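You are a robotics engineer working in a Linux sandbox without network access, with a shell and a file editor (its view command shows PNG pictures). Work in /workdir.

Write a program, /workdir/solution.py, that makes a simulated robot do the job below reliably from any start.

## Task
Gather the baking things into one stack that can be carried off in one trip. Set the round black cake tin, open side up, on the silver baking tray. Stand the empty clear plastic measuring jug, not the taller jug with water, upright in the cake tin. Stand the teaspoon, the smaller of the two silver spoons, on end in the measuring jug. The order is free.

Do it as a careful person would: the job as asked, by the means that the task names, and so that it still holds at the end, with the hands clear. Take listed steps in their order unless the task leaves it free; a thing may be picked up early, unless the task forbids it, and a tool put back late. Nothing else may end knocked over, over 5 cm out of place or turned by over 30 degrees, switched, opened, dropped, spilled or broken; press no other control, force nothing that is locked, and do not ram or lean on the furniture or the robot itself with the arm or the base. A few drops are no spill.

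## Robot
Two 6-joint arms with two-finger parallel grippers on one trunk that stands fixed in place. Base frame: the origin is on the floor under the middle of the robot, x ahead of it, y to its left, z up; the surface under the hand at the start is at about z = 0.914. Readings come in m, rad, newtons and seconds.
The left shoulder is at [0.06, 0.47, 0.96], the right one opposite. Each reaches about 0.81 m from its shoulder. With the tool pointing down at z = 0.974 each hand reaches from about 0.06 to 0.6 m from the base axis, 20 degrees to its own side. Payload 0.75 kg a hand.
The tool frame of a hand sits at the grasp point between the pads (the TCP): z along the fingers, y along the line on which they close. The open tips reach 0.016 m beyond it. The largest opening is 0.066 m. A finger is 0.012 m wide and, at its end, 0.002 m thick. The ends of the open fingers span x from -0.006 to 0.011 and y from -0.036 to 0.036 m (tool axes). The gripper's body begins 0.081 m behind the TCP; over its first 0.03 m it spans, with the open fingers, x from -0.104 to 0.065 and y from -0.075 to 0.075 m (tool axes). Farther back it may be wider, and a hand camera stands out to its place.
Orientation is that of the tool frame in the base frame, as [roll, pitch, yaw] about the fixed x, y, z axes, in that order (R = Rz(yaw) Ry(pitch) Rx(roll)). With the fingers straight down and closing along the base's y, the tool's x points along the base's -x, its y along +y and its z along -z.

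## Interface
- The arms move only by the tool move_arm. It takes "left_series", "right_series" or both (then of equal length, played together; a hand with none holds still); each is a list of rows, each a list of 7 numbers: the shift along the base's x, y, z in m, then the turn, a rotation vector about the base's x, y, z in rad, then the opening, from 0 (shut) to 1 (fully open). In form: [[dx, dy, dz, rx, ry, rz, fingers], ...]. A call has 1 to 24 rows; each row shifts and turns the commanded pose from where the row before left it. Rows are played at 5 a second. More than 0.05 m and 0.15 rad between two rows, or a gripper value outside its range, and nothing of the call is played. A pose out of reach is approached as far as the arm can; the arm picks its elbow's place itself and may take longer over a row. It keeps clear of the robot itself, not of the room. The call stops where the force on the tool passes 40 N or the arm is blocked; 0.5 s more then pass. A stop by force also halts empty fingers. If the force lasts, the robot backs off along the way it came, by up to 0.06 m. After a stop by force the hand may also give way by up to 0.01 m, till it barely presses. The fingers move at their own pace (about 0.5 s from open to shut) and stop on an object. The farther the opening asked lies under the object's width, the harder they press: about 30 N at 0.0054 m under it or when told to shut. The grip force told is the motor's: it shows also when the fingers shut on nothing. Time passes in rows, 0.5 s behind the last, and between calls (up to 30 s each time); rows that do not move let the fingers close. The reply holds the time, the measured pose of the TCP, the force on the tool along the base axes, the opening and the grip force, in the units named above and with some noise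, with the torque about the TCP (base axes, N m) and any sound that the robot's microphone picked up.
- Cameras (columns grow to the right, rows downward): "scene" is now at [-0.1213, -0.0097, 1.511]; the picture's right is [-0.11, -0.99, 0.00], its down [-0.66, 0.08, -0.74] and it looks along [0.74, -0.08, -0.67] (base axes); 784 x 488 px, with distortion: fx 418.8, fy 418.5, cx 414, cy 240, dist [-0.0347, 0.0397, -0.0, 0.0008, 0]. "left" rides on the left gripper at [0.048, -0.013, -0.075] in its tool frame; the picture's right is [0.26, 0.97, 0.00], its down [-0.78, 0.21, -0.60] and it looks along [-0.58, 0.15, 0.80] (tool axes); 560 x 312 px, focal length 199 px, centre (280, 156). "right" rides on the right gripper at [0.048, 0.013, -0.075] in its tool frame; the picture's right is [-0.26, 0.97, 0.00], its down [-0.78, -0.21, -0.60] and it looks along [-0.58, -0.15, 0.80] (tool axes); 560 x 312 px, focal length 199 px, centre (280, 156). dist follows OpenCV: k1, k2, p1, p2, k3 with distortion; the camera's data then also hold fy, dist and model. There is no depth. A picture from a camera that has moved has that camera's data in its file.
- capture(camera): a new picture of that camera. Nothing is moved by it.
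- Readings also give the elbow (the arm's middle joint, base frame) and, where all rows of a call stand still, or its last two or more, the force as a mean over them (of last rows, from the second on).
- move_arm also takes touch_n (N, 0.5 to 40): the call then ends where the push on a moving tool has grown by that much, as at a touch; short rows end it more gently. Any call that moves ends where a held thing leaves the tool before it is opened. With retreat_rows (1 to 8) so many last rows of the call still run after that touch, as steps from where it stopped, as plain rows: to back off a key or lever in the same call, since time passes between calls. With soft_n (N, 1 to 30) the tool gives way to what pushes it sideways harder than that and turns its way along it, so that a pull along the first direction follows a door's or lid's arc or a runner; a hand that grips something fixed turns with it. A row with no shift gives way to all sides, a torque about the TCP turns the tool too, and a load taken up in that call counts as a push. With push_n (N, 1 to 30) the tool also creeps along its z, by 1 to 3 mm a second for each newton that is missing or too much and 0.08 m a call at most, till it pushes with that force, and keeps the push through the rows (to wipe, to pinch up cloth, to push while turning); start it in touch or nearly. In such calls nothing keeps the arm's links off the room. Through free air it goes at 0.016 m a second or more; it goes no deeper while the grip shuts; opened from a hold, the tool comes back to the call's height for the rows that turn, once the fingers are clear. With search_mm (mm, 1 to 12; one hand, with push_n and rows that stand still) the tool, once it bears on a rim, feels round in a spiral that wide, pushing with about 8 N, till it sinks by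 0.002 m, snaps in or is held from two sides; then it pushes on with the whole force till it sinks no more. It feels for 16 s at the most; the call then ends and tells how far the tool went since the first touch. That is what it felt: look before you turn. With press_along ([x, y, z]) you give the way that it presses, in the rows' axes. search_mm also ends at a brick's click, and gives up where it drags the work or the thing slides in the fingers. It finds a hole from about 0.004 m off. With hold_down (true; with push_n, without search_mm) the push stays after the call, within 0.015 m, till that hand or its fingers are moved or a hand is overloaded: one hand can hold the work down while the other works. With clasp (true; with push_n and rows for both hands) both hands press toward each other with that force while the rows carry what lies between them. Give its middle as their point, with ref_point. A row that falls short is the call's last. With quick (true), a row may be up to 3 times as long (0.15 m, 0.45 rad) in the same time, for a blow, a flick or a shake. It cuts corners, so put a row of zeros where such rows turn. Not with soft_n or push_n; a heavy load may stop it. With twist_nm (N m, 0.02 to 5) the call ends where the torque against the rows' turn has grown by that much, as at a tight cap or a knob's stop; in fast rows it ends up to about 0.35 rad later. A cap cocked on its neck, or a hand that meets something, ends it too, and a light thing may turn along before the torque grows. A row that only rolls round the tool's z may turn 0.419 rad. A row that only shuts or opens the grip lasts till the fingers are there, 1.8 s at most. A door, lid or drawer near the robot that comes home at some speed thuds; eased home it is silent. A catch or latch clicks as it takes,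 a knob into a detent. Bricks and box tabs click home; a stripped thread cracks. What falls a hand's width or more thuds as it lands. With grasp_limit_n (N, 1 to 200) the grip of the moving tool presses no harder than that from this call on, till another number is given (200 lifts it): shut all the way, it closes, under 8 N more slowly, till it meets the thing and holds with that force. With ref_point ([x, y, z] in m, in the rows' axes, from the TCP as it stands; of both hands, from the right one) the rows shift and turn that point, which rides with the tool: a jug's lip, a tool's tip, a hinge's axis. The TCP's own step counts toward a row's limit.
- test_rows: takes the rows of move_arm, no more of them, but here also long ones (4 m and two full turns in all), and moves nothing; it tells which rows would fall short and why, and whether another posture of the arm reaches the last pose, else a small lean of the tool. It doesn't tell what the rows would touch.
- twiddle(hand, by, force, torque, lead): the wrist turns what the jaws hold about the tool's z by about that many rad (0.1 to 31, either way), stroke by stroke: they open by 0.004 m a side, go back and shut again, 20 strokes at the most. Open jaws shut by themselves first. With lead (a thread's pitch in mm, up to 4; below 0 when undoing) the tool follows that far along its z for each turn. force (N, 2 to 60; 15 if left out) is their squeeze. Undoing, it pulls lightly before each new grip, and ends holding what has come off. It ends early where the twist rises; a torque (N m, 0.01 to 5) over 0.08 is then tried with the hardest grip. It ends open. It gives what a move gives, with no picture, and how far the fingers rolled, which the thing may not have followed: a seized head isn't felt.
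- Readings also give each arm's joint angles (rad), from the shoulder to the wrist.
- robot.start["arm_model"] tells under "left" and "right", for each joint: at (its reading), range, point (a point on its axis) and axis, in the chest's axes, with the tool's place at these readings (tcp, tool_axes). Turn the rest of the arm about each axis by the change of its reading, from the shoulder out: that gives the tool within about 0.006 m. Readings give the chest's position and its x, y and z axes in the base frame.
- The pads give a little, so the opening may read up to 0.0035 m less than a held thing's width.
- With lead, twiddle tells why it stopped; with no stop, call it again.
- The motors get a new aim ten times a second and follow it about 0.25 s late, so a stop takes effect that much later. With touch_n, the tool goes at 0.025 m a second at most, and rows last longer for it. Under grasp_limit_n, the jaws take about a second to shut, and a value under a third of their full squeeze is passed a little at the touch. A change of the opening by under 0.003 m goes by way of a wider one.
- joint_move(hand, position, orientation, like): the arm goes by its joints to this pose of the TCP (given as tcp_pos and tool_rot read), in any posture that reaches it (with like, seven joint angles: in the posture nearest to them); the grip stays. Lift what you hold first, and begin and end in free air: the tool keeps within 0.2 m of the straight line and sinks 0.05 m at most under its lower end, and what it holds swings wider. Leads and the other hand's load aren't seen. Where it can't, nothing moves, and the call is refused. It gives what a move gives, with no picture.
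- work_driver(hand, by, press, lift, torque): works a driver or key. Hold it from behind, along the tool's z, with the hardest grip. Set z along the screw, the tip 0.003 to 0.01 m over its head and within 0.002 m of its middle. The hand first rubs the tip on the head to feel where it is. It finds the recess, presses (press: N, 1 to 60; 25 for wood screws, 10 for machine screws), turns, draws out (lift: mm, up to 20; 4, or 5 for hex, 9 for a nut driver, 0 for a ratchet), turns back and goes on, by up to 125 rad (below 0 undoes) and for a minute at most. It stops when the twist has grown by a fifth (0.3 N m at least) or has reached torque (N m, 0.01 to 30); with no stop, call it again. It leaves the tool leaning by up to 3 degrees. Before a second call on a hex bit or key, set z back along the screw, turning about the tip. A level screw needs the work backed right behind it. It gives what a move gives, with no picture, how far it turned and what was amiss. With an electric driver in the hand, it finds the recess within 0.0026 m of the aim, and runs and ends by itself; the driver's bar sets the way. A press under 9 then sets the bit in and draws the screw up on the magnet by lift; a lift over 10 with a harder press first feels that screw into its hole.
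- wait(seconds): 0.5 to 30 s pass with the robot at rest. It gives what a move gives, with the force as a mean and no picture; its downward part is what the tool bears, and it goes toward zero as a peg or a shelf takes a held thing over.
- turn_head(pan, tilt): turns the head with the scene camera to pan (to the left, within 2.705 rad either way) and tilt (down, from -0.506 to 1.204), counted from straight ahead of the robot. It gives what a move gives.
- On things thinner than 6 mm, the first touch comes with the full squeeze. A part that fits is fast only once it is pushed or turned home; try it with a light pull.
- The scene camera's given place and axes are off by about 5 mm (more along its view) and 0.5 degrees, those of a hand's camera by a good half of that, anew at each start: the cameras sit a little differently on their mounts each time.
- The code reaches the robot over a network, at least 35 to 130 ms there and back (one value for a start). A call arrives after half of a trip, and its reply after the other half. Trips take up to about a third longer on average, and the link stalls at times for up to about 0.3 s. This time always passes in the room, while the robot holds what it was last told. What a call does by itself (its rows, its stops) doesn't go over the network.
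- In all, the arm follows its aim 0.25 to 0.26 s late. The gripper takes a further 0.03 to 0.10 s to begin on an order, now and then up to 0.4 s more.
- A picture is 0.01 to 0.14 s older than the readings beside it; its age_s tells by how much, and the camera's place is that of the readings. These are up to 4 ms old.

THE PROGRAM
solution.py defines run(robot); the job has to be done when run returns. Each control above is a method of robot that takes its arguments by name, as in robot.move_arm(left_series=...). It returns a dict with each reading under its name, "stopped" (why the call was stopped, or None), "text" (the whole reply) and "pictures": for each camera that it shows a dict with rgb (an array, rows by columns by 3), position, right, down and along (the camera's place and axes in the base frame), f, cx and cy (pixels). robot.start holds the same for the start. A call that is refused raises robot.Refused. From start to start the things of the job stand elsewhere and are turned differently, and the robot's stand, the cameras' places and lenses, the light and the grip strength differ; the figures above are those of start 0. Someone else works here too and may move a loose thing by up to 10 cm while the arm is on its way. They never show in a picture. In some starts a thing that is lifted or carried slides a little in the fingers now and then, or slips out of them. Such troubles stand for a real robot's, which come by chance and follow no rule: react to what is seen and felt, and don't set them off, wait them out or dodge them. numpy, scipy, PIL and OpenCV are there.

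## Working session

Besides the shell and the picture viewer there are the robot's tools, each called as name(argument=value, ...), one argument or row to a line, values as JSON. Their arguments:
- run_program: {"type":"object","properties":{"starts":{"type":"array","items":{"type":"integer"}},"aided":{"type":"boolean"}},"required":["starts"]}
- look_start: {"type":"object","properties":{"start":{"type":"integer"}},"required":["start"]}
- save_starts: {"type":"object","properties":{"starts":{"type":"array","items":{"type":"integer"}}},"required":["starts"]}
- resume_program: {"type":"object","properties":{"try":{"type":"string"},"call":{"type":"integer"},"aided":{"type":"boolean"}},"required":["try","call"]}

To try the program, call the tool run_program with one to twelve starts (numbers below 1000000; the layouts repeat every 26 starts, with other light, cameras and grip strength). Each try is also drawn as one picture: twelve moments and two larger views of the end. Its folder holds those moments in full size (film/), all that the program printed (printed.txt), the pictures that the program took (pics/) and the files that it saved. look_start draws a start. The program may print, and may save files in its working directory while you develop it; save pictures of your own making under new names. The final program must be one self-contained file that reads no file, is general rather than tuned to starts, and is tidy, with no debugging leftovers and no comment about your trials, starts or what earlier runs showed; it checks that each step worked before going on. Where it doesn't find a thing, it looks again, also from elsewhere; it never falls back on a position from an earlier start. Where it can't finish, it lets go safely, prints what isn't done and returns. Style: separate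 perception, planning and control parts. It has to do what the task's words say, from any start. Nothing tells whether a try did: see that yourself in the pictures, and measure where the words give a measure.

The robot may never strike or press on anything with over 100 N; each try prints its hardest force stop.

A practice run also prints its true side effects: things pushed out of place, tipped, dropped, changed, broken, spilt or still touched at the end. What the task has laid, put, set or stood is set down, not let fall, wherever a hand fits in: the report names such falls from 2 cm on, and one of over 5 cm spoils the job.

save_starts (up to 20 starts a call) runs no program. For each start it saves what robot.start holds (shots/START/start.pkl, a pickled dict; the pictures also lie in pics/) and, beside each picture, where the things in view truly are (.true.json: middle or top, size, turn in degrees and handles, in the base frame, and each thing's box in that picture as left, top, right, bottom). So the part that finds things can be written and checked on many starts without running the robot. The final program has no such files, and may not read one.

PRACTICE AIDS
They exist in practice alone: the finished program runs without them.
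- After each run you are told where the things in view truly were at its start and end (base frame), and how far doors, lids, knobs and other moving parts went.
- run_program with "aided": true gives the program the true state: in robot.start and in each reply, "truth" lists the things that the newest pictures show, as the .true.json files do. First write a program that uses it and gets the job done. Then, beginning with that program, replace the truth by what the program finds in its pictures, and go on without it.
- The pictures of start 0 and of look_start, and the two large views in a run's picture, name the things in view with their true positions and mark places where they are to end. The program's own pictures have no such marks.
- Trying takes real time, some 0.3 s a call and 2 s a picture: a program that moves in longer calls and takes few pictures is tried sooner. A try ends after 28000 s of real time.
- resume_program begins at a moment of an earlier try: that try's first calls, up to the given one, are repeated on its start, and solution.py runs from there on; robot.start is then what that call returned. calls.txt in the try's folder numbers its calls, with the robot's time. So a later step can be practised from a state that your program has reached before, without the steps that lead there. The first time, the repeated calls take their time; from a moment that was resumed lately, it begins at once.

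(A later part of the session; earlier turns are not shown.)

run_program(
  starts=[273,274,275,276,277,278,279,280,281,282,283,284],
  aided=true,
)

```text
start 273: the program ran to its end; ended at 193 s after 103 calls; force stops 0; side effects: none; picture: runs/033_start273/film.png
truly, at the start (base frame, m): cake tin middle [0.51, -0.339, 0.951], turned 115.0 degrees; baking tray middle [0.488, -0.008, 0.923], turned -167.0 degrees; measuring jug middle [0.58, 0.318, 0.986], turned 104.0 degrees; teaspoon middle [0.353, 0.252, 0.921], turned -149.0 degrees; measuring jug top [0.583, 0.304, 0.918], turned 104.0 degrees
truly, at the end (base frame, m): cake tin middle [0.422, -0.019, 0.955], turned 107.0 degrees; baking tray middle [0.488, -0.008, 0.923], turned -167.0 degrees; measuring jug middle [0.412, -0.022, 0.994], turned 29.0 degrees; teaspoon middle [0.386, -0.008, 0.99], turned -63.0 degrees; measuring jug top [0.399, -0.029, 0.926], turned 29.0 degrees; dinner plate middle [0.43, 0.645, 0.933], turned -73.0 degrees; dinner plate middle [0.43, 0.645, 0.926], turned -90.0 degrees
Looking again: the teaspoon is not in the fingers.
The stack is complete.

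start 274: the program ran to its end; ended at 156 s after 81 calls; force stops 0; side effects: none; picture: runs/033_start274/film.png
truly, at the start (base frame, m): cake tin middle [0.453, -0.311, 0.951], turned 36.0 degrees; baking tray middle [0.462, 0.03, 0.923], turned -9.0 degrees; measuring jug middle [0.676, 0.347, 0.986], turned 124.0 degrees; teaspoon middle [0.393, 0.343, 0.921], turned 22.0 degrees; measuring jug top [0.684, 0.335, 0.918], turned 124.0 degrees
truly, at the end (base frame, m): cake tin middle [0.459, 0.032, 0.955], turned 38.0 degrees; baking tray middle [0.462, 0.03, 0.923], turned -9.0 degrees; measuring jug middle [0.457, 0.027, 0.994], turned 52.0 degrees; teaspoon middle [0.464, -0.002, 0.99], turned 129.0 degrees; measuring jug top [0.448, 0.015, 0.926], turned 52.0 degrees; dinner plate middle [0.48, 0.695, 0.933], turned -73.0 degrees; dinner plate middle [0.48, 0.695, 0.926], turned -90.0 degrees
The stack is complete.

start 275: the program ran to its end; ended at 153 s after 81 calls; force stops 0; side effects: none; picture: runs/033_start275/film.png
truly, at the start (base frame, m): cake tin middle [0.437, -0.297, 0.951], turned 98.0 degrees; baking tray middle [0.427, 0.006, 0.923], turned -178.0 degrees; measuring jug middle [0.639, 0.305, 0.986], turned -164.0 degrees; teaspoon middle [0.333, 0.329, 0.921], turned 30.0 degrees; measuring jug top [0.653, 0.309, 0.918], turned -164.0 degrees
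truly, at the end (base frame, m): cake tin middle [0.424, 0.006, 0.955], turned 87.0 degrees; baking tray middle [0.427, 0.006, 0.923], turned -178.0 degrees; measuring jug middle [0.437, 0.01, 0.994], turned -144.0 degrees; teaspoon middle [0.467, -0.001, 0.991], turned 141.0 degrees; measuring jug top [0.449, 0.019, 0.926], turned -144.0 degrees; dinner plate middle [0.48, 0.645, 0.933], turned -73.0 degrees; dinner plate middle [0.48, 0.645, 0.926], turned -90.0 degrees
The stack is complete.

start 276: the program ran to its end; ended at 154 s after 81 calls; force stops 0; side effects: none; picture: runs/033_start276/film.png
truly, at the start (base frame, m): cake tin middle [0.435, -0.271, 0.951], turned 48.0 degrees; baking tray middle [0.5, 0.05, 0.923], turned 0.0 degrees; measuring jug middle [0.525, 0.382, 0.986], turned -106.0 degrees; teaspoon middle [0.331, 0.327, 0.921], turned -58.0 degrees; measuring jug top [0.529, 0.396, 0.918], turned -106.0 degrees
truly, at the end (base frame, m): cake tin middle [0.459, 0.052, 0.955], turned 37.0 degrees; baking tray middle [0.5, 0.05, 0.923], turned 0.0 degrees; measuring jug middle [0.462, 0.061, 0.994], turned -104.0 degrees; teaspoon middle [0.475, 0.052, 0.99], turned 134.0 degrees; measuring jug top [0.466, 0.075, 0.926], turned -104.0 degrees; dinner plate middle [0.48, 0.695, 0.933], turned -73.0 degrees; dinner plate middle [0.48, 0.695, 0.926], turned -90.0 degrees
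The stack is complete.

start 277: the program ran to its end; ended at 156 s after 82 calls; force stops 0; side effects: none; picture: runs/033_start277/film.png
truly, at the start (base frame, m): cake tin middle [0.443, -0.305, 0.951], turned 104.0 degrees; baking tray middle [0.5, 0.05, 0.923], turned 0.0 degrees; measuring jug middle [0.601, 0.385, 0.986], turned 34.0 degrees; teaspoon middle [0.358, 0.302, 0.921], turned 128.0 degrees; measuring jug top [0.589, 0.377, 0.918], turned 34.0 degrees
truly, at the end (base frame, m): cake tin middle [0.457, 0.052, 0.955], turned 94.0 degrees; baking tray middle [0.5, 0.05, 0.923], turned 0.0 degrees; measuring jug middle [0.451, 0.051, 0.994], turned 16.0 degrees; teaspoon middle [0.457, 0.028, 0.992], turned 107.0 degrees; dinner plate middle [0.48, 0.695, 0.933], turned -73.0 degrees; dinner plate middle [0.48, 0.695, 0.926], turned -90.0 degrees
The stack is complete.

start 278: the program ran to its end; ended at 179 s after 94 calls; force stops 0; side effects: none; picture: runs/033_start278/film.png
truly, at the start (base frame, m): cake tin middle [0.542, -0.323, 0.951], turned 105.0 degrees; baking tray middle [0.45, 0.0, 0.923], turned 0.0 degrees; measuring jug middle [0.53, 0.316, 0.986], turned 55.0 degrees; teaspoon middle [0.312, 0.207, 0.921], turned -43.0 degrees; measuring jug top [0.522, 0.304, 0.918], turned 55.0 degrees
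truly, at the end (base frame, m): cake tin middle [0.44, 0.001, 0.955], turned 108.0 degrees; baking tray middle [0.45, 0.0, 0.923], turned 0.0 degrees; measuring jug middle [0.433, 0.0, 0.994], turned 7.0 degrees; teaspoon middle [0.43, -0.024, 0.99], turned 127.0 degrees; measuring jug top [0.419, -0.002, 0.926], turned 7.0 degrees; dinner plate middle [0.43, 0.645, 0.933], turned -73.0 degrees; dinner plate middle [0.43, 0.645, 0.926], turned -90.0 degrees
Looking again: the cake tin was not gripped.
The stack is complete.

start 279: the program ran to its end; ended at 163 s after 96 calls; force stops 0; side effects: none; picture: runs/033_start279/film.png
truly, at the start (base frame, m): cake tin middle [0.563, -0.308, 0.951], turned 130.0 degrees; baking tray middle [0.5, 0.05, 0.923], turned 0.0 degrees; measuring jug middle [0.529, 0.289, 0.986], turned 180.0 degrees; teaspoon middle [0.316, 0.36, 0.921], turned 79.0 degrees; measuring jug top [0.544, 0.289, 0.918], turned 180.0 degrees
truly, at the end (base frame, m): cake tin middle [0.455, 0.055, 0.955], turned 128.0 degrees; baking tray middle [0.5, 0.05, 0.923], turned 0.0 degrees; measuring jug middle [0.463, 0.059, 0.994], turned -164.0 degrees; teaspoon middle [0.478, 0.06, 0.977], turned 101.0 degrees; measuring jug top [0.477, 0.063, 0.926], turned -164.0 degrees; dinner plate middle [0.48, 0.695, 0.933], turned -73.0 degrees; dinner plate middle [0.48, 0.695, 0.926], turned -90.0 degrees
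Looking again: the measuring jug was not gripped.
The stack is complete.

start 280: the program ran to its end; ended at 170 s after 92 calls; force stops 0; side effects: none; picture: runs/033_start280/film.png
truly, at the start (base frame, m): cake tin middle [0.457, -0.341, 0.951], turned 64.0 degrees; baking tray middle [0.449, -0.025, 0.923], turned -173.0 degrees; measuring jug middle [0.617, 0.261, 0.986], turned 130.0 degrees; teaspoon middle [0.341, 0.321, 0.921], turned -4.0 degrees; measuring jug top [0.626, 0.25, 0.918], turned 130.0 degrees; dinner plate middle [0.43, 0.645, 0.933], turned -73.0 degrees; dinner plate middle [0.43, 0.645, 0.926], turned -90.0 degrees; fork middle [0.62, 0.65, 0.925], turned -87.0 degrees
truly, at the end (base frame, m): cake tin middle [0.408, -0.028, 0.955], turned 55.0 degrees; baking tray middle [0.449, -0.025, 0.923], turned -173.0 degrees; measuring jug middle [0.402, -0.033, 0.994], turned 56.0 degrees; teaspoon middle [0.403, -0.075, 0.993], turned 111.0 degrees; measuring jug top [0.394, -0.045, 0.926], turned 56.0 degrees; dinner plate middle [0.43, 0.645, 0.933], turned -73.0 degrees; dinner plate middle [0.43, 0.645, 0.926], turned -90.0 degrees
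Looking again: the measuring jug has been moved.
The stack is complete.

start 281: the program ran to its end; ended at 171 s after 87 calls; force stops 0; side effects: none; picture: runs/033_start281/film.png
truly, at the start (base frame, m): cake tin middle [0.505, -0.39, 0.951], turned 176.0 degrees; baking tray middle [0.5, -0.05, 0.923], turned 0.0 degrees; measuring jug middle [0.644, 0.255, 0.986], turned 167.0 degrees; teaspoon middle [0.436, 0.178, 0.921], turned 49.0 degrees; measuring jug top [0.658, 0.252, 0.918], turned 167.0 degrees; dinner plate middle [0.48, 0.595, 0.933], turned -73.0 degrees; dinner plate middle [0.48, 0.595, 0.926], turned -90.0 degrees
truly, at the end (base frame, m): cake tin middle [0.435, -0.041, 0.955], turned 175.0 degrees; baking tray middle [0.5, -0.05, 0.923], turned 0.0 degrees; measuring jug middle [0.436, -0.034, 0.994], turned -176.0 degrees; teaspoon middle [0.458, -0.055, 0.99], turned 148.0 degrees; measuring jug top [0.451, -0.032, 0.926], turned -176.0 degrees; dinner plate middle [0.48, 0.595, 0.933], turned -73.0 degrees; dinner plate middle [0.48, 0.595, 0.926], turned -90.0 degrees
The stack is complete.

start 282: the program ran to its end; ended at 148 s after 80 calls; force stops 0; side effects: none; picture: runs/033_start282/film.png
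truly, at the start (base frame, m): cake tin middle [0.586, -0.373, 0.951], turned -12.0 degrees; baking tray middle [0.534, -0.072, 0.923], turned 176.0 degrees; measuring jug middle [0.698, 0.314, 0.986], turned -136.0 degrees; teaspoon middle [0.422, 0.361, 0.921], turned -168.0 degrees; measuring jug top [0.709, 0.324, 0.918], turned -136.0 degrees
truly, at the end (base frame, m): cake tin middle [0.47, -0.058, 0.955], turned -20.0 degrees; baking tray middle [0.534, -0.072, 0.923], turned 176.0 degrees; measuring jug middle [0.467, -0.038, 0.994], turned -132.0 degrees; teaspoon middle [0.493, -0.052, 0.992], turned 110.0 degrees; dinner plate middle [0.53, 0.645, 0.933], turned -73.0 degrees; dinner plate middle [0.53, 0.645, 0.926], turned -90.0 degrees
The stack is complete.

start 283: the program ran to its end; ended at 146 s after 82 calls; force stops 0; side effects: none; picture: runs/033_start283/film.png
truly, at the start (base frame, m): cake tin middle [0.412, -0.306, 0.951], turned 154.0 degrees; baking tray middle [0.45, 0.0, 0.923], turned 0.0 degrees; measuring jug middle [0.62, 0.221, 0.986], turned 178.0 degrees; teaspoon middle [0.367, 0.373, 0.921], turned -152.0 degrees; measuring jug top [0.635, 0.22, 0.918], turned 178.0 degrees
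truly, at the end (base frame, m): cake tin middle [0.438, 0.002, 0.955], turned 144.0 degrees; baking tray middle [0.45, 0.0, 0.923], turned 0.0 degrees; measuring jug middle [0.443, 0.004, 0.994], turned -178.0 degrees; teaspoon middle [0.471, -0.013, 0.989], turned 132.0 degrees; measuring jug top [0.457, 0.005, 0.926], turned -178.0 degrees; dinner plate middle [0.43, 0.645, 0.933], turned -73.0 degrees; dinner plate middle [0.43, 0.645, 0.926], turned -90.0 degrees
The stack is complete.

start 284: the program ran to its end; ended at 150 s after 79 calls; force stops 0; side effects: none; picture: runs/033_start284/film.png
truly, at the start (base frame, m): cake tin middle [0.427, -0.395, 0.951], turned 144.0 degrees; baking tray middle [0.5, -0.05, 0.923], turned 0.0 degrees; measuring jug middle [0.624, 0.283, 0.986], turned 102.0 degrees; teaspoon middle [0.32, 0.3, 0.921], turned 72.0 degrees; measuring jug top [0.627, 0.269, 0.918], turned 102.0 degrees
truly, at the end (base frame, m): cake tin middle [0.435, -0.04, 0.955], turned 146.0 degrees; baking tray middle [0.5, -0.05, 0.923], turned 0.0 degrees; measuring jug middle [0.424, -0.035, 0.994], turned 37.0 degrees; teaspoon middle [0.428, -0.06, 0.99], turned 142.0 degrees; measuring jug top [0.412, -0.043, 0.926], turned 37.0 degrees; dinner plate middle [0.48, 0.595, 0.933], turned -73.0 degrees; dinner plate middle [0.48, 0.595, 0.926], turned -90.0 degrees
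The stack is complete.
```

```bash
cd /workdir && for s in 278 279; do grep -B8 -A3 "SETBACK" runs/033_start$s/out.txt | cut -c1-170; echo; done; tail -36 runs/033_start279/out.txt | cut -c1-170
```

```text
5 14.5 r travel/move 432,-325,1113 off -3,-3,-1 Fz -9.3 w 66.0  
6 PIC 1 right sight/hand_view/look 
  = find_from_hand cake tin <546,-313,922 y0 t2 m0.93>
7 16.5 r travel/move 532,-416,1046 off -3,0,2 Fz 5.4 w 66.0  
8 PIC 2 scene pinch/check_unmoved/scene tin[542,-332,952 y105 t0 f914]
  = find_again cake tin <531,-323,914 y0 t0 m0.97>
9 18.8 r settle/move 545,-415,964 off -2,2,2 Fz 7.1 w 66.0  tin[545,-407,951 y106 t0 f914]
10 20.0 r pinch/set_opening 544,-416,961 off -2,1,-1 Fz 6.1 w 0.0  
SETBACK the cake tin was not gripped
11 21.2 r let_go/set_opening 544,-416,961 off -2,1,-1 Fz 3.0 w 65.8  
12 23.1 r rise/move 534,-417,1015 off -1,1,-21 Fz -9.2 w 65.8  
13 24.3 r rise/move 533,-417,1034 off -1,1,-22 Fz -7.9 w 65.8  

  = find_from_hand measuring jug <553,301,921 y180 t4 m0.79>
32 54.6 l travel/move 555,345,1118 off -2,1,4 Fz 5.6 w 65.9  jug[525,293,987 y180 t0 f914] jb[540,293,918]
33 PIC 10 scene pinch/check_unmoved/scene jug[518,300,986 y180 t0 f914]
  = find_again measuring jug <551,296,914 y-180 t0 m0.83>
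34 56.9 l settle/move 570,340,1052 off -2,1,12 Fz 13.0 w 65.9  jug[475,345,986 y179 t0 f914] jb[490,345,918]
35 57.9 l settle/move 571,339,1050 off -2,-1,18 Fz 6.8 w 65.9  jb[489,345,918]
36 58.8 l settle/move 571,342,1037 off -1,0,12 Fz 7.3 w 65.9  jug[465,351,986 y-179 t0 f914] jb[479,352,918]
37 59.8 l pinch/set_opening 570,342,1032 off -2,1,7 Fz 4.5 w 0.0  jug[450,364,987 y179 t0 f914] jb[465,363,918]
SETBACK the measuring jug was not gripped
38 60.9 l let_go/set_opening 569,343,1026 off -2,2,1 Fz 1.6 w 66.2  jug[449,362,986 y178 t0 f914] jb[464,362,918]
39 62.9 l rise/move 556,350,1079 off 1,1,-20 Fz -8.5 w 66.2  
40 64.0 l rise/move 555,351,1101 off 2,0,-20 Fz -4.2 w 66.2  

75 126.5 l settle/move 316,309,960 off -2,3,5 Fz 5.4 w 38.0  
76 PIC 25 left close_look/hand_view/look 
  = find_teaspoon_handle  <327,354,914 y77 t0 m0.84>
77 128.4 l settle/move 313,301,944 off -2,3,5 Fz 5.6 w 38.0  
78 131.0 l sink/press_down 313,301,933 off -2,2,-5 Fz 10.3 w 37.7  
79 132.3 l sink/press_down 313,301,933 off -2,2,-5 Fz 8.1 w 37.9  
80 PIC 26 left close_look/hand_view/look 
  = find_teaspoon_handle  <326,352,914 y76 t0 m0.93>
81 134.9 l shut_on_surface/press_down 313,300,933 off -2,2,-6 Fz 9.9 w 15.9  
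82 135.8 l shut_on_surface/press_down 314,300,932 off -2,2,-6 Fz 7.8 w 12.8  
83 136.8 l shut_on_surface/press_down 314,300,932 off -1,2,-6 Fz 10.6 w 9.6  spoon[318,360,921 y80 t2 f914]
84 138.3 l shut_on_surface/press_down 314,300,932 off -1,2,-6 Fz 11.0 w 7.5  spoon[327,359,921 y69 t1 f914]
85 139.9 l rise/move 312,302,963 off -4,3,-20 Fz -9.1 w 7.5  spoon[324,360,952 y68 t2 f944]
  = plan_bare_spot  475,341,914
  = plan_insertion  <479,76,1231 y137 t125 m0.00> <501,55,1055 y137 t139 m0.00> 1.248
  = plan_turning_up  <497,334,1081 y163 t139 m0.00> <497,334,1231 y163 t139 m0.00>
86 145.0 l travel/move 490,330,1084 off -7,3,-17 Fz -4.7 w 7.5  spoon[484,338,1027 y164 t73 f958]
87 PIC 27 scene insert_spoon/check_unmoved/scene 
  = find_again cake tin <463,61,918 y0 t0 m0.87>
88 PIC 28 scene insert_spoon/check_hang/scene spoon[484,338,1027 y165 t73 f958]
  = find_hanging_teaspoon  <495,334,1028 y161 t75 m0.81>
  = plan_insertion  <479,76,1231 y137 t125 m0.00> <501,55,1055 y137 t139 m0.00> 1.248
89 149.9 l insert_spoon/move 479,72,1228 off -3,3,-20 Fz -12.2 w 7.6  spoon[487,74,1172 y-175 t88 f1102]
90 152.4 l settle/move 492,57,1116 off -2,3,-13 Fz 7.2 w 7.6  spoon[494,66,1060 y147 t80 f990]
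91 155.0 l insert_spoon/move 498,52,1055 off -2,4,-14 Fz 4.4 w 7.6  spoon[497,65,1000 y144 t74 f930]
92 155.9 l let_go/set_opening 497,52,1055 off -2,3,-14 Fz 5.8 w 19.6  jug[466,58,997 y-161 t2 f920] spoon[502,56,990 y134 t66 f923] jb[479,61,928]
93 158.0 l rise/move 491,57,1110 off 1,0,-33 Fz -9.7 w 19.7  jug[463,59,994 y-164 t0 f922] spoon[478,60,977 y101 t49 f919] jb[477,63,926]
94 159.1 l rise/move 488,58,1124 off 1,-3,-39 Fz -3.4 w 19.7  
95 163.1 l travel/move 244,602,1237 off 3,5,-12 Fz 11.4 w 65.7  
96 PIC 29 scene next_step/survey/scene 
  = find_vessel cake tin <468,62,914 y0 t0 m0.81>
  = find_tray  <507,56,914 y0 t0 m0.95>
  = find_vessel cake tin <463,61,918 y0 t0 m0.86>
  = find_jug  <487,70,922 y-162 t0 m0.74>
  = spoon_evidence  1.000
  = find_teaspoon  <151,252,914 y93 t0 m0.56>
```

```bash
cd /workdir && ls && cat build.sh && wc -l src/*.py && cat src/f_task.py
```

```text
__pycache__
build.sh
dev
old
pics
runs
shots
solution.py
src
start0
#!/bin/sh
cd /workdir; cat src/*.py > solution.py; [ "$1" = final ] || cat dev/z_debug.py >> solution.py
[ -f "dev/z_$1.py" ] && cat dev/z_$1.py >> solution.py
python3 -m py_compile solution.py
python3 dev/names.py
   99 src/a_base.py
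  138 src/b_shapes.py
  481 src/c_percep.py
  405 src/d_plan.py
  167 src/e_control.py
  417 src/f_task.py
 1707 total


# ============================== the job ==============================

# What a hand carries: its shape, its place in tool axes, and where it is put down if it is not placed.
Load = namedtuple("Load", "shape place source")
Snapshot = namedtuple("Snapshot", "view things")

HEAD_POSES = [(0.0, 0.8), (0.4, 0.75), (-0.4, 0.75)]
GOOD_MATCH = {TIN: 0.5, TRAY: 0.5, JUG: 0.36, TEASPOON: 0.7}
STEPS = ("the cake tin on the baking tray", "the measuring jug in the cake tin", "the teaspoon in the measuring jug")
MAX_ROUNDS = 16


class Job:
    """Works in rounds, each of which looks at the scene afresh and does the first step that is not done."""

    def __init__(self, robot):
        self.robot = robot
        self.arms = [Arm(robot, "left"), Arm(robot, "right")]
        self.steps_done = 0
        self.head_pose = None
        self.scene_error = np.zeros(3)  # of the scene camera's given place
        self.overview = None  # this round's first scene view
        self.things = {}  # the places of the tray, the tin and the jug
        self.before_spoon = None  # a snapshot from when the spoon was last fetched
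        self.spoon_area = (None, 0.0)  # centre and radius of where the spoon can be; anywhere at first
        self.no_spoon_at = []
        self.spoon_tries = 0
        self.proof_needed = np.inf  # how clearly the spoon has to show in the jug in the next round

    def other(self, arm):
        return self.arms[1 - self.arms.index(arm)]

    def nearest_first(self, place):
        return sorted(self.arms, key=lambda arm: length(place.position - arm.kin.shoulder))

    def choose_arm(self, place, planner):
        """The nearest arm for which the planner finds a way, with its plan."""
        for arm in self.nearest_first(place):
            plan = planner(arm.kin)
            if plan:
                return arm, plan
        return None, None

    # ---------- looking ----------

    def scene(self, head_pose=None):
        """A new view from the head, with the arms masked out."""
        if head_pose not in (None, self.head_pose):
            self.robot.turn_head(pan=head_pose[0], tilt=head_pose[1])
            self.head_pose = head_pose
        view = View(self.robot.capture(camera="scene")["pictures"]["scene"])
        view.position -= self.scene_error
        return view.without([solid for arm in self.arms for solid in arm.kin.solids(arm.tool, arm.width)], 5)

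    def hand_view(self, arm):
        other = self.other(arm)
        return arm.look().without(other.kin.solids(other.tool, other.width), 5)

    def aim(self, arm, target, distance, heading, lean):
        """Points the hand's camera at the target."""
        arm.travel(plan_look(arm.kin, target, distance, heading, lean, self.things, arm.carried), self.things)

    def sight(self, arm, shape):
        """A view from the arm's hand, with the arm's reading put right by a thing whose place is known."""
        known, view = self.things[shape], self.hand_view(arm)
        seen = find_from_hand(view, shape, known, arm.tool.position)
        if seen.match < 0.5 or not arm.align(seen, known):
            return None
        camera = known.carrying(seen.relative(Place(view.position, view.axes)))
        view.position, view.axes = camera.position, camera.axes
        return view

    def viewpoints(self):
        """Views of the counter, as many as are asked for: the overview, with the head turned, from the hands."""
        yield self.overview
        for head_pose in HEAD_POSES[1:] + HEAD_POSES[:1]:
            yield self.scene(head_pose)
        for arm in self.arms:
            for pose in plan_search(arm.kin):
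                arm.travel(pose, self.things)
                view = self.hand_view(arm)
                self.rest()
                yield view

    def tray_in(self, view, tin):
        """The tray in a view. Since it lies on the counter, it also tells the error of the scene camera's height."""
        tray = find_tray(past(view, TIN, tin))
        error = (tray.position[2] - COUNTER_Z) * UP
        if view is self.overview and tray.match > GOOD_MATCH[TRAY]:
            self.scene_error += error
            view.position -= error
        return tray.shifted(-error)

    def survey(self):
        """Finds the tin, the tray and the jug, looking from elsewhere for what does not show."""
        left_in_tin = self.things[JUG] if self.things and stands_in_tin(self.things[JUG], self.things[TIN]) else None
        self.overview, found = self.scene(HEAD_POSES[0]), {}
        for view in self.viewpoints():
            tin = found.get(TIN) or find_vessel(view, TIN)
            tray = found.get(TRAY) or self.tray_in(view, tin)
            tin_z = COUNTER_Z + TRAY.floor * stands_on_tray(tin, tray)
            tin = found.get(TIN) or find_vessel(view, TIN, tin_z, tin.position, 0.015)
            seen = {TRAY: tray, TIN: tin, JUG: found.get(JUG) or find_jug(view, tin, left_in_tin)}
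            found = {shape: place for shape, place in seen.items() if place.match > GOOD_MATCH[shape]}
            if len(found) == len(seen):
                self.things = found
                return
        missing = [f"the {shape.name}" for shape in (TRAY, TIN, JUG) if shape not in found]
        raise Setback(" and ".join(missing) + " could not be found")

    def check_unmoved(self, shape):
        if find_again(self.scene(), shape, self.things[shape]) is not self.things[shape]:
            raise Setback(f"the {shape.name} has been moved")

    # ---------- tin and jug ----------

    def pinch(self, arm, vessel, grip):
        """Grips the vessel's wall."""
        source = self.things[vessel]
        pick = source.carrying(grip)
        self.aim(arm, source.position + 0.5 * vessel.height * UP, 0.27, bearing(-pick.axes[:, 0]), 0.25)
        self.sight(arm, vessel)
        arm.travel(pick.shifted(way_out(pick.axes, vessel, 0.035)), self.things)
        self.check_unmoved(vessel)
        arm.settle(pick)
        arm.set_opening(0)
        if not arm.holding:
            raise Setback(f"the {vessel.name} was not gripped")
        gripped = find_pinched(self.scene(), vessel, source, arm.tool.position)
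        arm.load = Load(vessel, arm.tool.relative(gripped), source)

    def check_load(self, arm, views, play):
        """Measures how the vessel hangs from the fingers now. If it has slid, it is to be set down right below:
        the jug while it is still above its place, the tin anywhere, since it then swings and drags."""
        vessel, tcp, expected = arm.load.shape, arm.tool.position, arm.load_place
        held = find_held(views, vessel, expected, tcp, play)
        if held.match < 0.6 * GOOD_MATCH[vessel]:
            raise Setback(f"the {vessel.name} does not show in the hand")
        if vessel is JUG:
            held = with_handle(views, held, 0.7)
        slid = held.to_own(tcp)[2] - expected.to_own(tcp)[2] > 0.015 or expected.relative(held).tilt > 0.3
        if slid and (vessel is TIN or length(flat(held.position - arm.load.source.position)) < 0.05):
            held = levelled(held, tcp)
            self.things[vessel] = held.shifted((arm.load.source.position - held.position) * UP)
            arm.load = Load(vessel, arm.tool.relative(held), self.things[vessel])
            raise Setback(f"the {vessel.name} slid in the fingers")
        arm.load = arm.load._replace(place=arm.tool.relative(held))
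        return held

    def carry(self, arm, support, plan):
        """Lifts the vessel and brings it above its place; the tin's grip is checked once more beside the tray."""
        vessel = arm.load.shape
        arm.settle(arm.tool.shifted(0.045 * UP), tolerance=0.015)
        held = self.check_load(arm, [self.scene()], 0.002)
        beside, above = plan_carry(arm.kin, vessel, held, arm.tool, plan, {support: self.things[support]})
        if vessel is JUG:
            arm.move(beside, above)
            return
        arm.move(beside)
        self.check_load(arm, [self.scene()], 0.004)
        arm.move(above)

    def set_down(self, arm, support, middle):
        """Lowers the vessel onto its support in stages, each from a new look at both."""
        vessel, observer = arm.load.shape, self.other(arm)
        spot = self.things[support].to_own(middle)
        if vessel is JUG:
            self.aim(observer, middle + 0.06 * UP, 0.33, -1.3 * np.sign(observer.kin.shoulder[1]), 0.5)
        for _ in range(7):
            views = [self.scene()]
            self.things[support] = find_again(past(views[0], vessel, arm.load_place), support, self.things[support])
            if vessel is JUG:
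                views = [into_tin(view, self.things[TIN]) for view in views + [self.sight(observer, TIN)] if view]
            held = self.check_load(arm, views, 0.01)
            target = Place(seat(vessel, self.things[support].to_base(spot), held.yaw), about(2, held.yaw))
            low, gap = target.carrying(held.relative(arm.tool)), held.position[2] - target.position[2]
            hover = plan_hover(arm.kin, low, target.position, min(gap, support.height + 0.015), vessel.foot)
            if gap > support.height + 0.005 and length(flat(target.position - held.position)) > 0.014:
                arm.move(hover, step=0.015)
            elif gap > 0.035:
                arm.move(hover, low.shifted(0.018 * UP), step=0.012)
            else:
                arm.move(low.shifted(0.004 * UP), step=0.006)
                arm.sink(4, low.position[2] - 0.02)
                if arm.tool.position[2] > low.position[2] + 0.015:
                    break
                self.things[vessel] = target
                arm.let_go(0.05, way_out(arm.tool.axes, vessel, 0.04))
                return
        raise Setback(f"the {vessel.name} did not come to stand")

    def transfer(self, vessel, support, middles):
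        """Takes the vessel to one of the places on its support that middles gives for an arm."""
        arm, plan = self.choose_arm(self.things[vessel],
                                    lambda kin: plan_transfer(kin, vessel, middles(kin), self.things))
        if not arm:
            raise Setback(f"no arm can take the {vessel.name} to its place")
        self.pinch(arm, vessel, plan.grip)
        self.carry(arm, support, plan)
        self.set_down(arm, support, plan.middle)

    # ---------- teaspoon ----------

    def spoon_on_counter(self, view):
        for shape, place in self.things.items():
            view = past(view, shape, place)
        return find_teaspoon(view, *self.spoon_area, OTHER_CUTLERY, self.no_spoon_at)

    def spoon_is_in_jug(self):
        """Whether the spoon that was brought to the jug shows in it, and nowhere on the counter."""
        needed, self.proof_needed = self.proof_needed, np.inf
        return (needed < 1 and spoon_evidence(self.before_spoon.view, self.overview, self.things[JUG]) > needed
                and self.spoon_on_counter(self.overview).match < GOOD_MATCH[TEASPOON])

    def seek_spoon(self):
        """Finds the spoon on the counter or where it has fallen, looking from elsewhere if it does not show."""
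        for view in self.viewpoints():
            spoon = self.spoon_on_counter(view)
            trust = spoon.match * lies_clear(spoon, self.things)
            if trust < SURE_MATCH and view is self.overview and self.before_spoon:
                fallen = find_fallen_teaspoon(*self.before_spoon, view, self.things, *self.spoon_area, self.no_spoon_at)
                if fallen.match > max(FAIR_MATCH, trust - 0.1):
                    return fallen
            if spoon.match > GOOD_MATCH[TEASPOON]:
                return spoon
        raise Setback("the teaspoon could not be found")

    def note_spoon(self, spoon):
        """Keeps what it takes to tell where the spoon has got to: the scene without it, and the area along its way."""
        way = flat(self.things[JUG].position - spoon.position)
        self.spoon_area = (spoon.position + way / 2, length(way) / 2 + 0.2)
        self.before_spoon = Snapshot(past(self.overview, TEASPOON, spoon), dict(self.things))

    def close_look(self, arm, expected):
        seen = find_teaspoon_handle(self.hand_view(arm), expected)
        if seen.match < 0.45:
            raise Setback("the teaspoon is not under the fingers")
        return seen

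    def straddle(self, arm, spoon, grip):
        """Sets the fingertips down either side of the spoon's handle; gives the spoon as seen from there."""
        for _ in range(3):
            arm.settle(spoon.carrying(grip).shifted(0.014 * UP), step=0.008)
            arm.touch_down(spoon.position[2])
            spoon = self.close_look(arm, spoon)
            if np.all(np.abs(spoon.to_own(arm.tool.to_base(FINGERTIPS)) - SPOON_GRIP)[:2] < [0.01, 0.008]):
                return spoon
            arm.rise(0.025 * UP)
        raise Setback("the fingers did not come down beside the teaspoon's handle")

    def lift_spoon(self, arm, spoon):
        if not arm.holding:
            raise Setback("the teaspoon was not gripped")
        arm.load = Load(TEASPOON, arm.tool.relative(spoon), spoon)
        arm.rise(0.045 * UP, step=0.012)

    def take_spoon(self, arm, spoon, grip):
        """Picks the spoon up by its handle, guided by the hand's camera."""
        self.aim(arm, spoon.position, 0.19, spoon.yaw + np.pi, -0.45)
        rivals, needed = ((), FAIR_MATCH) if spoon.match > SURE_MATCH else (OTHER_CUTLERY, GOOD_MATCH[TEASPOON])
        seen = find_teaspoon(self.hand_view(arm), spoon.to_base(SPOON_BOWL), 0.05, rivals)
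        if seen.match < needed:
            self.no_spoon_at.append(spoon.position)
            raise Setback("the teaspoon is not where it was seen")
        self.note_spoon(spoon)
        arm.travel(seen.carrying(grip).shifted(0.045 * UP), self.things)
        arm.settle(seen.carrying(grip).shifted(0.032 * UP), step=0.008, tolerance=0.006)
        seen = self.straddle(arm, self.close_look(arm, seen), grip)
        arm.shut_on_surface()
        self.lift_spoon(arm, squared(seen, arm.tool))

    def free_spoon(self, spoon):
        """Moves the spoon from where it cannot be gripped well to a clear place."""
        arm, grip = self.choose_arm(spoon, lambda kin: plan_cramped_grip(kin, spoon, self.things))
        if not arm:
            raise Setback("no hand can get at the teaspoon")
        pick, arm.opening = spoon.carrying(grip), NARROW_OPENING
        self.aim(arm, self.things[TIN].position + 0.04 * UP, 0.32, bearing(-pick.axes[:, 0]), 0.2)
        self.sight(arm, TIN)
        arm.travel(pick.shifted(0.016 * UP - 0.05 * pick.axes[:, 2]), self.things)
        arm.settle(pick.shifted(0.024 * UP), step=0.008)
        arm.sink(10, COUNTER_Z)
        arm.shut_on_surface()
        self.no_spoon_at.append(spoon.position)
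        self.lift_spoon(arm, spoon)
        self.note_spoon(spoon)
        spot = plan_bare_spot(arm.kin, self.things[TRAY], self.before_spoon.view)
        arm.load = arm.load._replace(source=plan_laying(arm.kin, grip, spot, self.things))

    def plan_into_jug(self, arm):
        insertion = plan_insertion(arm.kin, arm.load.place, self.things)
        if insertion.cost >= IMPOSSIBLE:
            raise Setback("the teaspoon cannot be put into the jug with this grip")
        return insertion

    def check_hang(self, arm):
        """Measures how the spoon hangs from the fingers now."""
        hanging = find_hanging_teaspoon(self.before_spoon.view, self.scene(), arm.load_place, SPOON_GRIP)
        if hanging.match > FAIR_MATCH:
            arm.load = arm.load._replace(place=arm.tool.relative(hanging))
        elif not arm.holding:
            raise Setback("the teaspoon does not show in the hand")

    def insert_spoon(self, arm):
        """Turns the spoon on end low over the bare counter, then lowers it into the jug and lets it lean there."""
        spot = plan_bare_spot(arm.kin, self.things[TRAY], self.before_spoon.view)
        low, high = plan_turning_up(arm.kin, arm.load.place, self.plan_into_jug(arm).inside, spot)
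        arm.travel(low, self.things)
        self.check_unmoved(TIN)
        self.check_hang(arm)
        above, inside, _ = self.plan_into_jug(arm)
        self.proof_needed = SURE_MATCH  # a spoon that slips on the way in may land in the jug or beside it
        arm.move(high, above, step=0.04)
        arm.settle(between(inside, above, 0.3), tolerance=0.012)
        arm.move(inside, step=0.007)
        if arm.tool.position[2] > inside.position[2] + 0.006:
            arm.sink(4, inside.position[2] + 0.004)
        self.proof_needed = FAIR_MATCH
        arm.let_go(0.02, 0.06 * UP - 0.02 * arm.tool.axes[:, 2])

    def stand_spoon(self):
        """Stands the spoon in the jug. One that lies awkwardly, or keeps getting away, is first laid elsewhere."""
        spoon = self.seek_spoon()
        self.spoon_tries += 1
        arm, grip = self.choose_arm(spoon, lambda kin: plan_spoon_grip(kin, spoon, self.things))
        if not arm or (self.spoon_tries % 4 == 0 and spoon.match > SURE_MATCH):
            self.free_spoon(spoon)
            return
        arm.opening = SPOON_OPENING
        heading = bearing(self.things[JUG].position - arm.kin.shoulder)
        self.aim(arm, self.things[TIN].position + 0.04 * UP, 0.34, heading, 0.5)
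        self.sight(arm, TIN)
        errors_at_jug = arm.shift_error, arm.turn_error
        arm.forget_error()
        self.take_spoon(arm, spoon, grip)
        arm.shift_error, arm.turn_error = errors_at_jug
        self.insert_spoon(arm)

    # ---------- the whole ----------

    def put_back(self, arm):
        """Lowers the load onto its source until it rests there."""
        shape, place, source = arm.load
        back = source.carrying(place.relative(Place(np.zeros(3))))
        back = back.shifted(max(source.position[2] - fingertip_z(back, arm.width), 0) * UP)
        if length(flat(back.position - arm.tool.position)) > 0.05:
            held = arm.tool.to_base(arm.carried)
            foot = held[np.argmin(held[:, 2])]
            rise = max(COUNTER_Z + CARRY_HEIGHT.get(shape, JUG.height + 0.045) - foot[2], 0.005)
            arm.move(plan_hover(arm.kin, arm.tool, foot, rise, 0.03), step=0.015)
            arm.travel(back.shifted(0.04 * UP), {s: p for s, p in self.things.items() if s is not shape})
        arm.settle(back.shifted(0.012 * UP), tolerance=0.008)
        arm.sink(8, back.position[2] - 0.015)

    def rest(self):
        """Puts back what is still held and takes the hands out of the way."""
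        for arm in self.arms:
            if arm.may_hold:
                self.put_back(arm)
            if arm.load or fingers_hemmed_in(arm.tool, arm.width, self.things):
                arm.let_go(arm.approach_opening, way_out(arm.tool.axes, TIN, 0.03))
            arm.forget_error()
            goal = plan_rest(arm.kin)
            if length(goal.position - arm.tool.position) > 0.05:
                arm.opening = MAX_OPENING
                arm.travel(goal, self.things)

    def next_step(self):
        """Looks at the scene, notes how many steps are done and does the next."""
        self.rest()
        self.survey()
        tray, tin, jug = (self.things[shape] for shape in (TRAY, TIN, JUG))
        if not stands_on_tray(tin, tray):
            self.steps_done = 0
            self.transfer(TIN, TRAY, lambda kin: plan_tin_places(tray, self.nearest_first(jug)[0].kin.shoulder))
        elif not stands_in_tin(jug, tin):
            self.steps_done = 1
            self.transfer(JUG, TIN, lambda kin: plan_jug_places(tin, kin.shoulder))
        elif not self.spoon_is_in_jug():
            self.steps_done = 2
            self.stand_spoon()
        else:
            self.steps_done = 3

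    def unload(self):
        """Sets what is still held down right where it is."""
        for arm in self.arms:
            if arm.load:
                arm.sink(10, COUNTER_Z)
                arm.let_go(SPOON_OPENING, 0.08 * UP)
        self.rest()

    def give_up(self):
        for clear_hands in (self.rest, self.unload):
            try:
                clear_hands()
                return
            except (Setback, self.robot.Refused) as trouble:
                print(f"Could not clear the hands: {trouble}.")

    def work(self):
        for _ in range(MAX_ROUNDS):
            try:
                self.next_step()
            except (Setback, self.robot.Refused) as trouble:
                print(f"Looking again: {trouble}.")
            if self.steps_done == len(STEPS):
                print("The stack is complete.")
                return
        self.give_up()
        print(f"Not done: {', '.join(STEPS[self.steps_done:])}.")


def run(robot):
    Job(robot).work()
```

```bash
cd /workdir && cat src/a_base.py src/b_shapes.py
```

```text
"""Stacks the cake tin on the baking tray, the measuring jug in the tin and the teaspoon in the jug."""
import copy
from collections import namedtuple

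import numpy as np
import cv2
from scipy import ndimage
from scipy.spatial.transform import Rotation, Slerp

COUNTER_Z = 0.914
WORK_AREA = ((0.18, 0.88), (-0.66, 0.72))
UP = np.array([0.0, 0.0, 1.0])


# ============================== geometry ==============================

def turn(rotvec):
    return Rotation.from_rotvec(np.reshape(rotvec, (-1, 3))).as_matrix().reshape(np.shape(rotvec) + (3,))


def about(axis, angle):
    """Rotation matrices about a coordinate axis (0, 1 or 2) for one angle or many."""
    return turn(np.multiply.outer(angle, np.eye(3)[axis]))


def rotvec_of(matrix):
    return Rotation.from_matrix(matrix).as_rotvec()


def length(v):
    return np.linalg.norm(v, axis=-1)


def unit(v):
    return v / length(v)[..., None]


def wrap(angle):
    return (angle + np.pi) % (2 * np.pi) - np.pi


def level(angle):
    """Horizontal unit vectors at the given bearings."""
    return np.stack([np.cos(angle), np.sin(angle), np.zeros(np.shape(angle))], -1)


def bearing(v):
    return np.arctan2(v[..., 1], v[..., 0])


def flat(v):
    return v * [1.0, 1.0, 0.0]


def grid(*axes):
    return np.stack(np.meshgrid(*axes, indexing="ij"), -1).reshape(-1, len(axes))


def apply(axes, vectors):
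    return np.einsum("...ij,...j->...i", axes, vectors)


def riding(positions, axes, points):
    """Where points, given in own axes, lie for each of some positions and axes."""
    return positions[..., None, :] + points @ np.swapaxes(axes, -1, -2)


class Place:
    """A position with axes; for a thing that was seen, also how well its shape matched the picture."""

    def __init__(self, position, axes=None, match=0.0):
        self.position = np.array(position, float)
        self.axes = np.eye(3) if axes is None else axes
        self.match = match

    @property
    def yaw(self):
        return bearing(self.axes[:, 0])

    @property
    def tilt(self):
        return np.arccos(np.clip(self.axes[2, 2], -1, 1))

    def to_base(self, points):
        return self.position + np.asarray(points) @ self.axes.T

    def to_own(self, points):
        return (np.asarray(points) - self.position) @ self.axes

    def shifted(self, shift):
        return Place(self.position + shift, self.axes, self.match)

    def relative(self, other):
        """The other place in this one's axes."""
        return Place(self.to_own(other.position), self.axes.T @ other.axes)

    def carrying(self, relative):
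        """The inverse of relative."""
        return Place(self.to_base(relative.position), self.axes @ relative.axes)


# ============================== shapes ==============================
# A thing's own origin is the middle of its foot. A tint weighs the log colour channels so that
# the thing is brighter than the counter. An outline is given, for each eye point in own axes, as
# points, tangents, inward directions and visibility.

PALE = (-0.7, 0.0, 1.0)
DARK = (-1.0, 0.0, 0.5)
BRIGHT = (0.0, 0.0, 1.0)


class Vessel:
    """An open, round, slightly tapered vessel."""

    def __init__(self, name, foot, top, rim, height, floor, clear):
        self.name, self.foot, self.top, self.rim = name, foot, top, rim
        self.height, self.floor, self.clear = height, floor, clear
        self.taper = (top - foot) / height
        self.tint = PALE if clear else DARK

    def radius(self, z):
        return self.foot + self.taper * z

    def outline(self, eyes, n):
        eyes = eyes[:, None, :]
        facing = bearing(eyes)
        near_half = np.arccos(np.clip(self.radius(eyes[..., 2]) / np.maximum(length(flat(eyes)), 1e-6), -1, 1))
        around = np.linspace(-np.pi, np.pi, n, endpoint=False)
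        out = level(facing + around)
        near = np.abs(around) < near_half
        rim_seen = np.abs(np.abs(around) - near_half) > 0.25 if self.clear else ~near
        parts = [(self.rim * out + self.height * UP, np.cross(UP, out), -UP - self.taper * out, rim_seen),
                 (self.foot * out + 0.003 * UP, np.cross(UP, out), UP + self.taper * out, near)]
        z = np.linspace(0.1, 0.9, n // 4 if self.clear else n // 10)[:, None] * self.height
        for side in (-1, 1):
            out = level(facing + side * near_half) + np.zeros_like(z)
            seen = np.broadcast_to(near_half > 0.3, out.shape[:2])
            parts.append((self.radius(z) * out + z * UP, UP + self.taper * out, -out, seen))
        return [np.concatenate(column, 1) for column in zip(*parts)]

    def wall_distance(self, own):
        z = np.clip(own[..., 2], 0, self.height)
        return np.hypot(length(flat(own)) - self.radius(z) + 0.0015, own[..., 2] - z) - 0.0015

    def hull(self):
        out = level(np.linspace(0, 2 * np.pi, 32))
        return np.concatenate([self.foot * out, self.rim * out + self.height * UP])

    def near_wall(self, eye):
        """The part of the wall that hides the inside from the eye, as flat pieces."""
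        half = np.arccos(min(self.rim / length(flat(eye)), 1))
        out = level(bearing(eye) + np.linspace(-half, half, 13))
        edges = np.stack([self.foot * out, self.rim * out + self.height * UP], 1)
        return np.concatenate([edges[:-1], edges[1:]], 1)


class Tray:
    """A shallow rectangle with round corners, its long side along x."""
    name, tint = "baking tray", PALE
    half, corner, height, floor = np.array([0.195, 0.135]), 0.02, 0.017, 0.004

    def outline(self, eyes, n):
        points, inward = [], []
        for out in level(np.arange(4) * np.pi / 2):
            along = np.cross(UP, out)
            span = np.abs(along[:2]) @ self.half - self.corner
            for s in np.linspace(-span, span, n // 4):
                points.append(out * (np.abs(out[:2]) @ self.half) + s * along + self.height * UP)
                inward.append(-out)
        columns = (np.array(points), np.cross(UP, inward), np.array(inward), np.ones(len(points), bool))
        return [np.broadcast_to(c, (len(eyes),) + c.shape) for c in columns]

    def wall_distance(self, own):
        """Level distance of points from the wall."""
        return np.abs(np.max(np.abs(own[..., :2]) - self.half, -1) + 0.005) - 0.005

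    def hull(self):
        return grid([-self.half[0], self.half[0]], [-self.half[1], self.half[1]], [0.0, self.height])


class Cutlery:
    """A piece of cutlery lying along x with its oval head, given by half its length and width, at +x.
    In pictures it counts up to about extent from the handle's end."""

    def __init__(self, name, half_length, head, extent=np.inf):
        self.name, self.half_length, self.head, self.extent = name, half_length, head, extent

    def hull(self):
        return grid([-self.half_length, 0.0, self.half_length], [-0.015, 0.015], [0.0, 0.014])

    def pattern(self, spacing, blur):
        """Points on and around it, how much of it a blurred picture shows at each, and their weights."""
        (a, b), border, size = self.head, 0.01 + 2 * blur, self.half_length / 0.07
        rows = int((b + border + 0.0005) / spacing)
        reach = self.half_length + border
        x, y = grid(np.arange(-reach, reach, spacing), np.arange(-rows, rows + 1) * spacing).T
        along = x / size
        z = size * np.interp(along, [-0.07, -0.05, 0.012, 0.028, 0.07], [0.003, 0.002, 0.012, 0.007, 0.008])
        half_width = size * np.interp(along, [-0.05, 0.01], [0.004, 0.0026])
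        handle = np.maximum(np.abs(y) - half_width, size * (np.abs(along + 0.02) - 0.05))
        u, v = (x - self.half_length + a) / a, y / b
        oval = np.hypot(u, v) + 1e-6
        outside = np.minimum(handle, (oval - 1) * oval / (np.hypot(u / a, v / b) + 1e-4))
        keep = outside < border
        weights = 1 / (1 + ((x + self.half_length) / self.extent) ** 6)
        return np.stack([x, y, z], -1)[keep], 0.5 - 0.5 * np.tanh(outside[keep] / (1.2 * blur)), weights[keep]


TIN = Vessel("cake tin", foot=0.100, top=0.102, rim=0.105, height=0.074, floor=0.004, clear=False)
JUG = Vessel("measuring jug", foot=0.0497, top=0.060, rim=0.059, height=0.145, floor=0.004, clear=True)
JUG_HANDLE = np.array([[0.066, 0, 0.132], [0.074, 0, 0.132], [0.082, 0, 0.132], [0.091, 0, 0.127]]
                      + [[0.096 - 0.005 * s, 0, 0.114 - 0.082 * s] for s in np.linspace(0, 1, 12)])
JUG_HANDLE_SECTION = (0.0045, 0.011)
TRAY = Tray()
TEASPOON = Cutlery("teaspoon", 0.07, (0.023, 0.0145))
TEASPOON_HANDLE = Cutlery("teaspoon's handle", 0.07, (0.023, 0.0145), extent=0.07)
OTHER_CUTLERY = [Cutlery("dessert spoon", 0.095, (0.031, 0.02)), Cutlery("fork", 0.098, (0.04, 0.0135))]
SPOON_BOWL = np.array([0.047, 0.0, 0.008])

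MAX_OPENING = 0.066
TIP_REACH = 0.016


def finger_corners(side, width):
    """Corners of one finger in tool axes."""
    return np.array([[0.002 + sign * x, side * (width / 2 + y), z]
                     for z, x, thick in ((0.018, 0.005, 0.003), (-0.042, 0.028, 0.028), (-0.06, 0.022, 0.028))
                     for sign in (-1, 1) for y in (0, thick)])


# The gripper behind its fingers, as groups of points in tool axes: rails, camera, bracket and wrist.
GRIPPER_BODY = [
    grid([-0.03, 0.0, 0.026], np.linspace(-0.075, 0.075, 7), [-0.07, -0.095]),
    np.concatenate([grid([0.026, 0.04, 0.062], [-0.022, 0, 0.022], [-0.078]), grid([0.05], [-0.022, 0.022], [-0.066])]),
    np.concatenate([grid([x], [-0.025, 0, 0.025], [z]) for x, z in (
        (-0.04, -0.08), (-0.065, -0.105), (-0.087, -0.099), (-0.108, -0.092), (-0.118, -0.115), (-0.07, -0.132))]),
    grid([-0.036, 0.036], [-0.036, 0.036], np.linspace(-0.11, -0.23, 5))]
```

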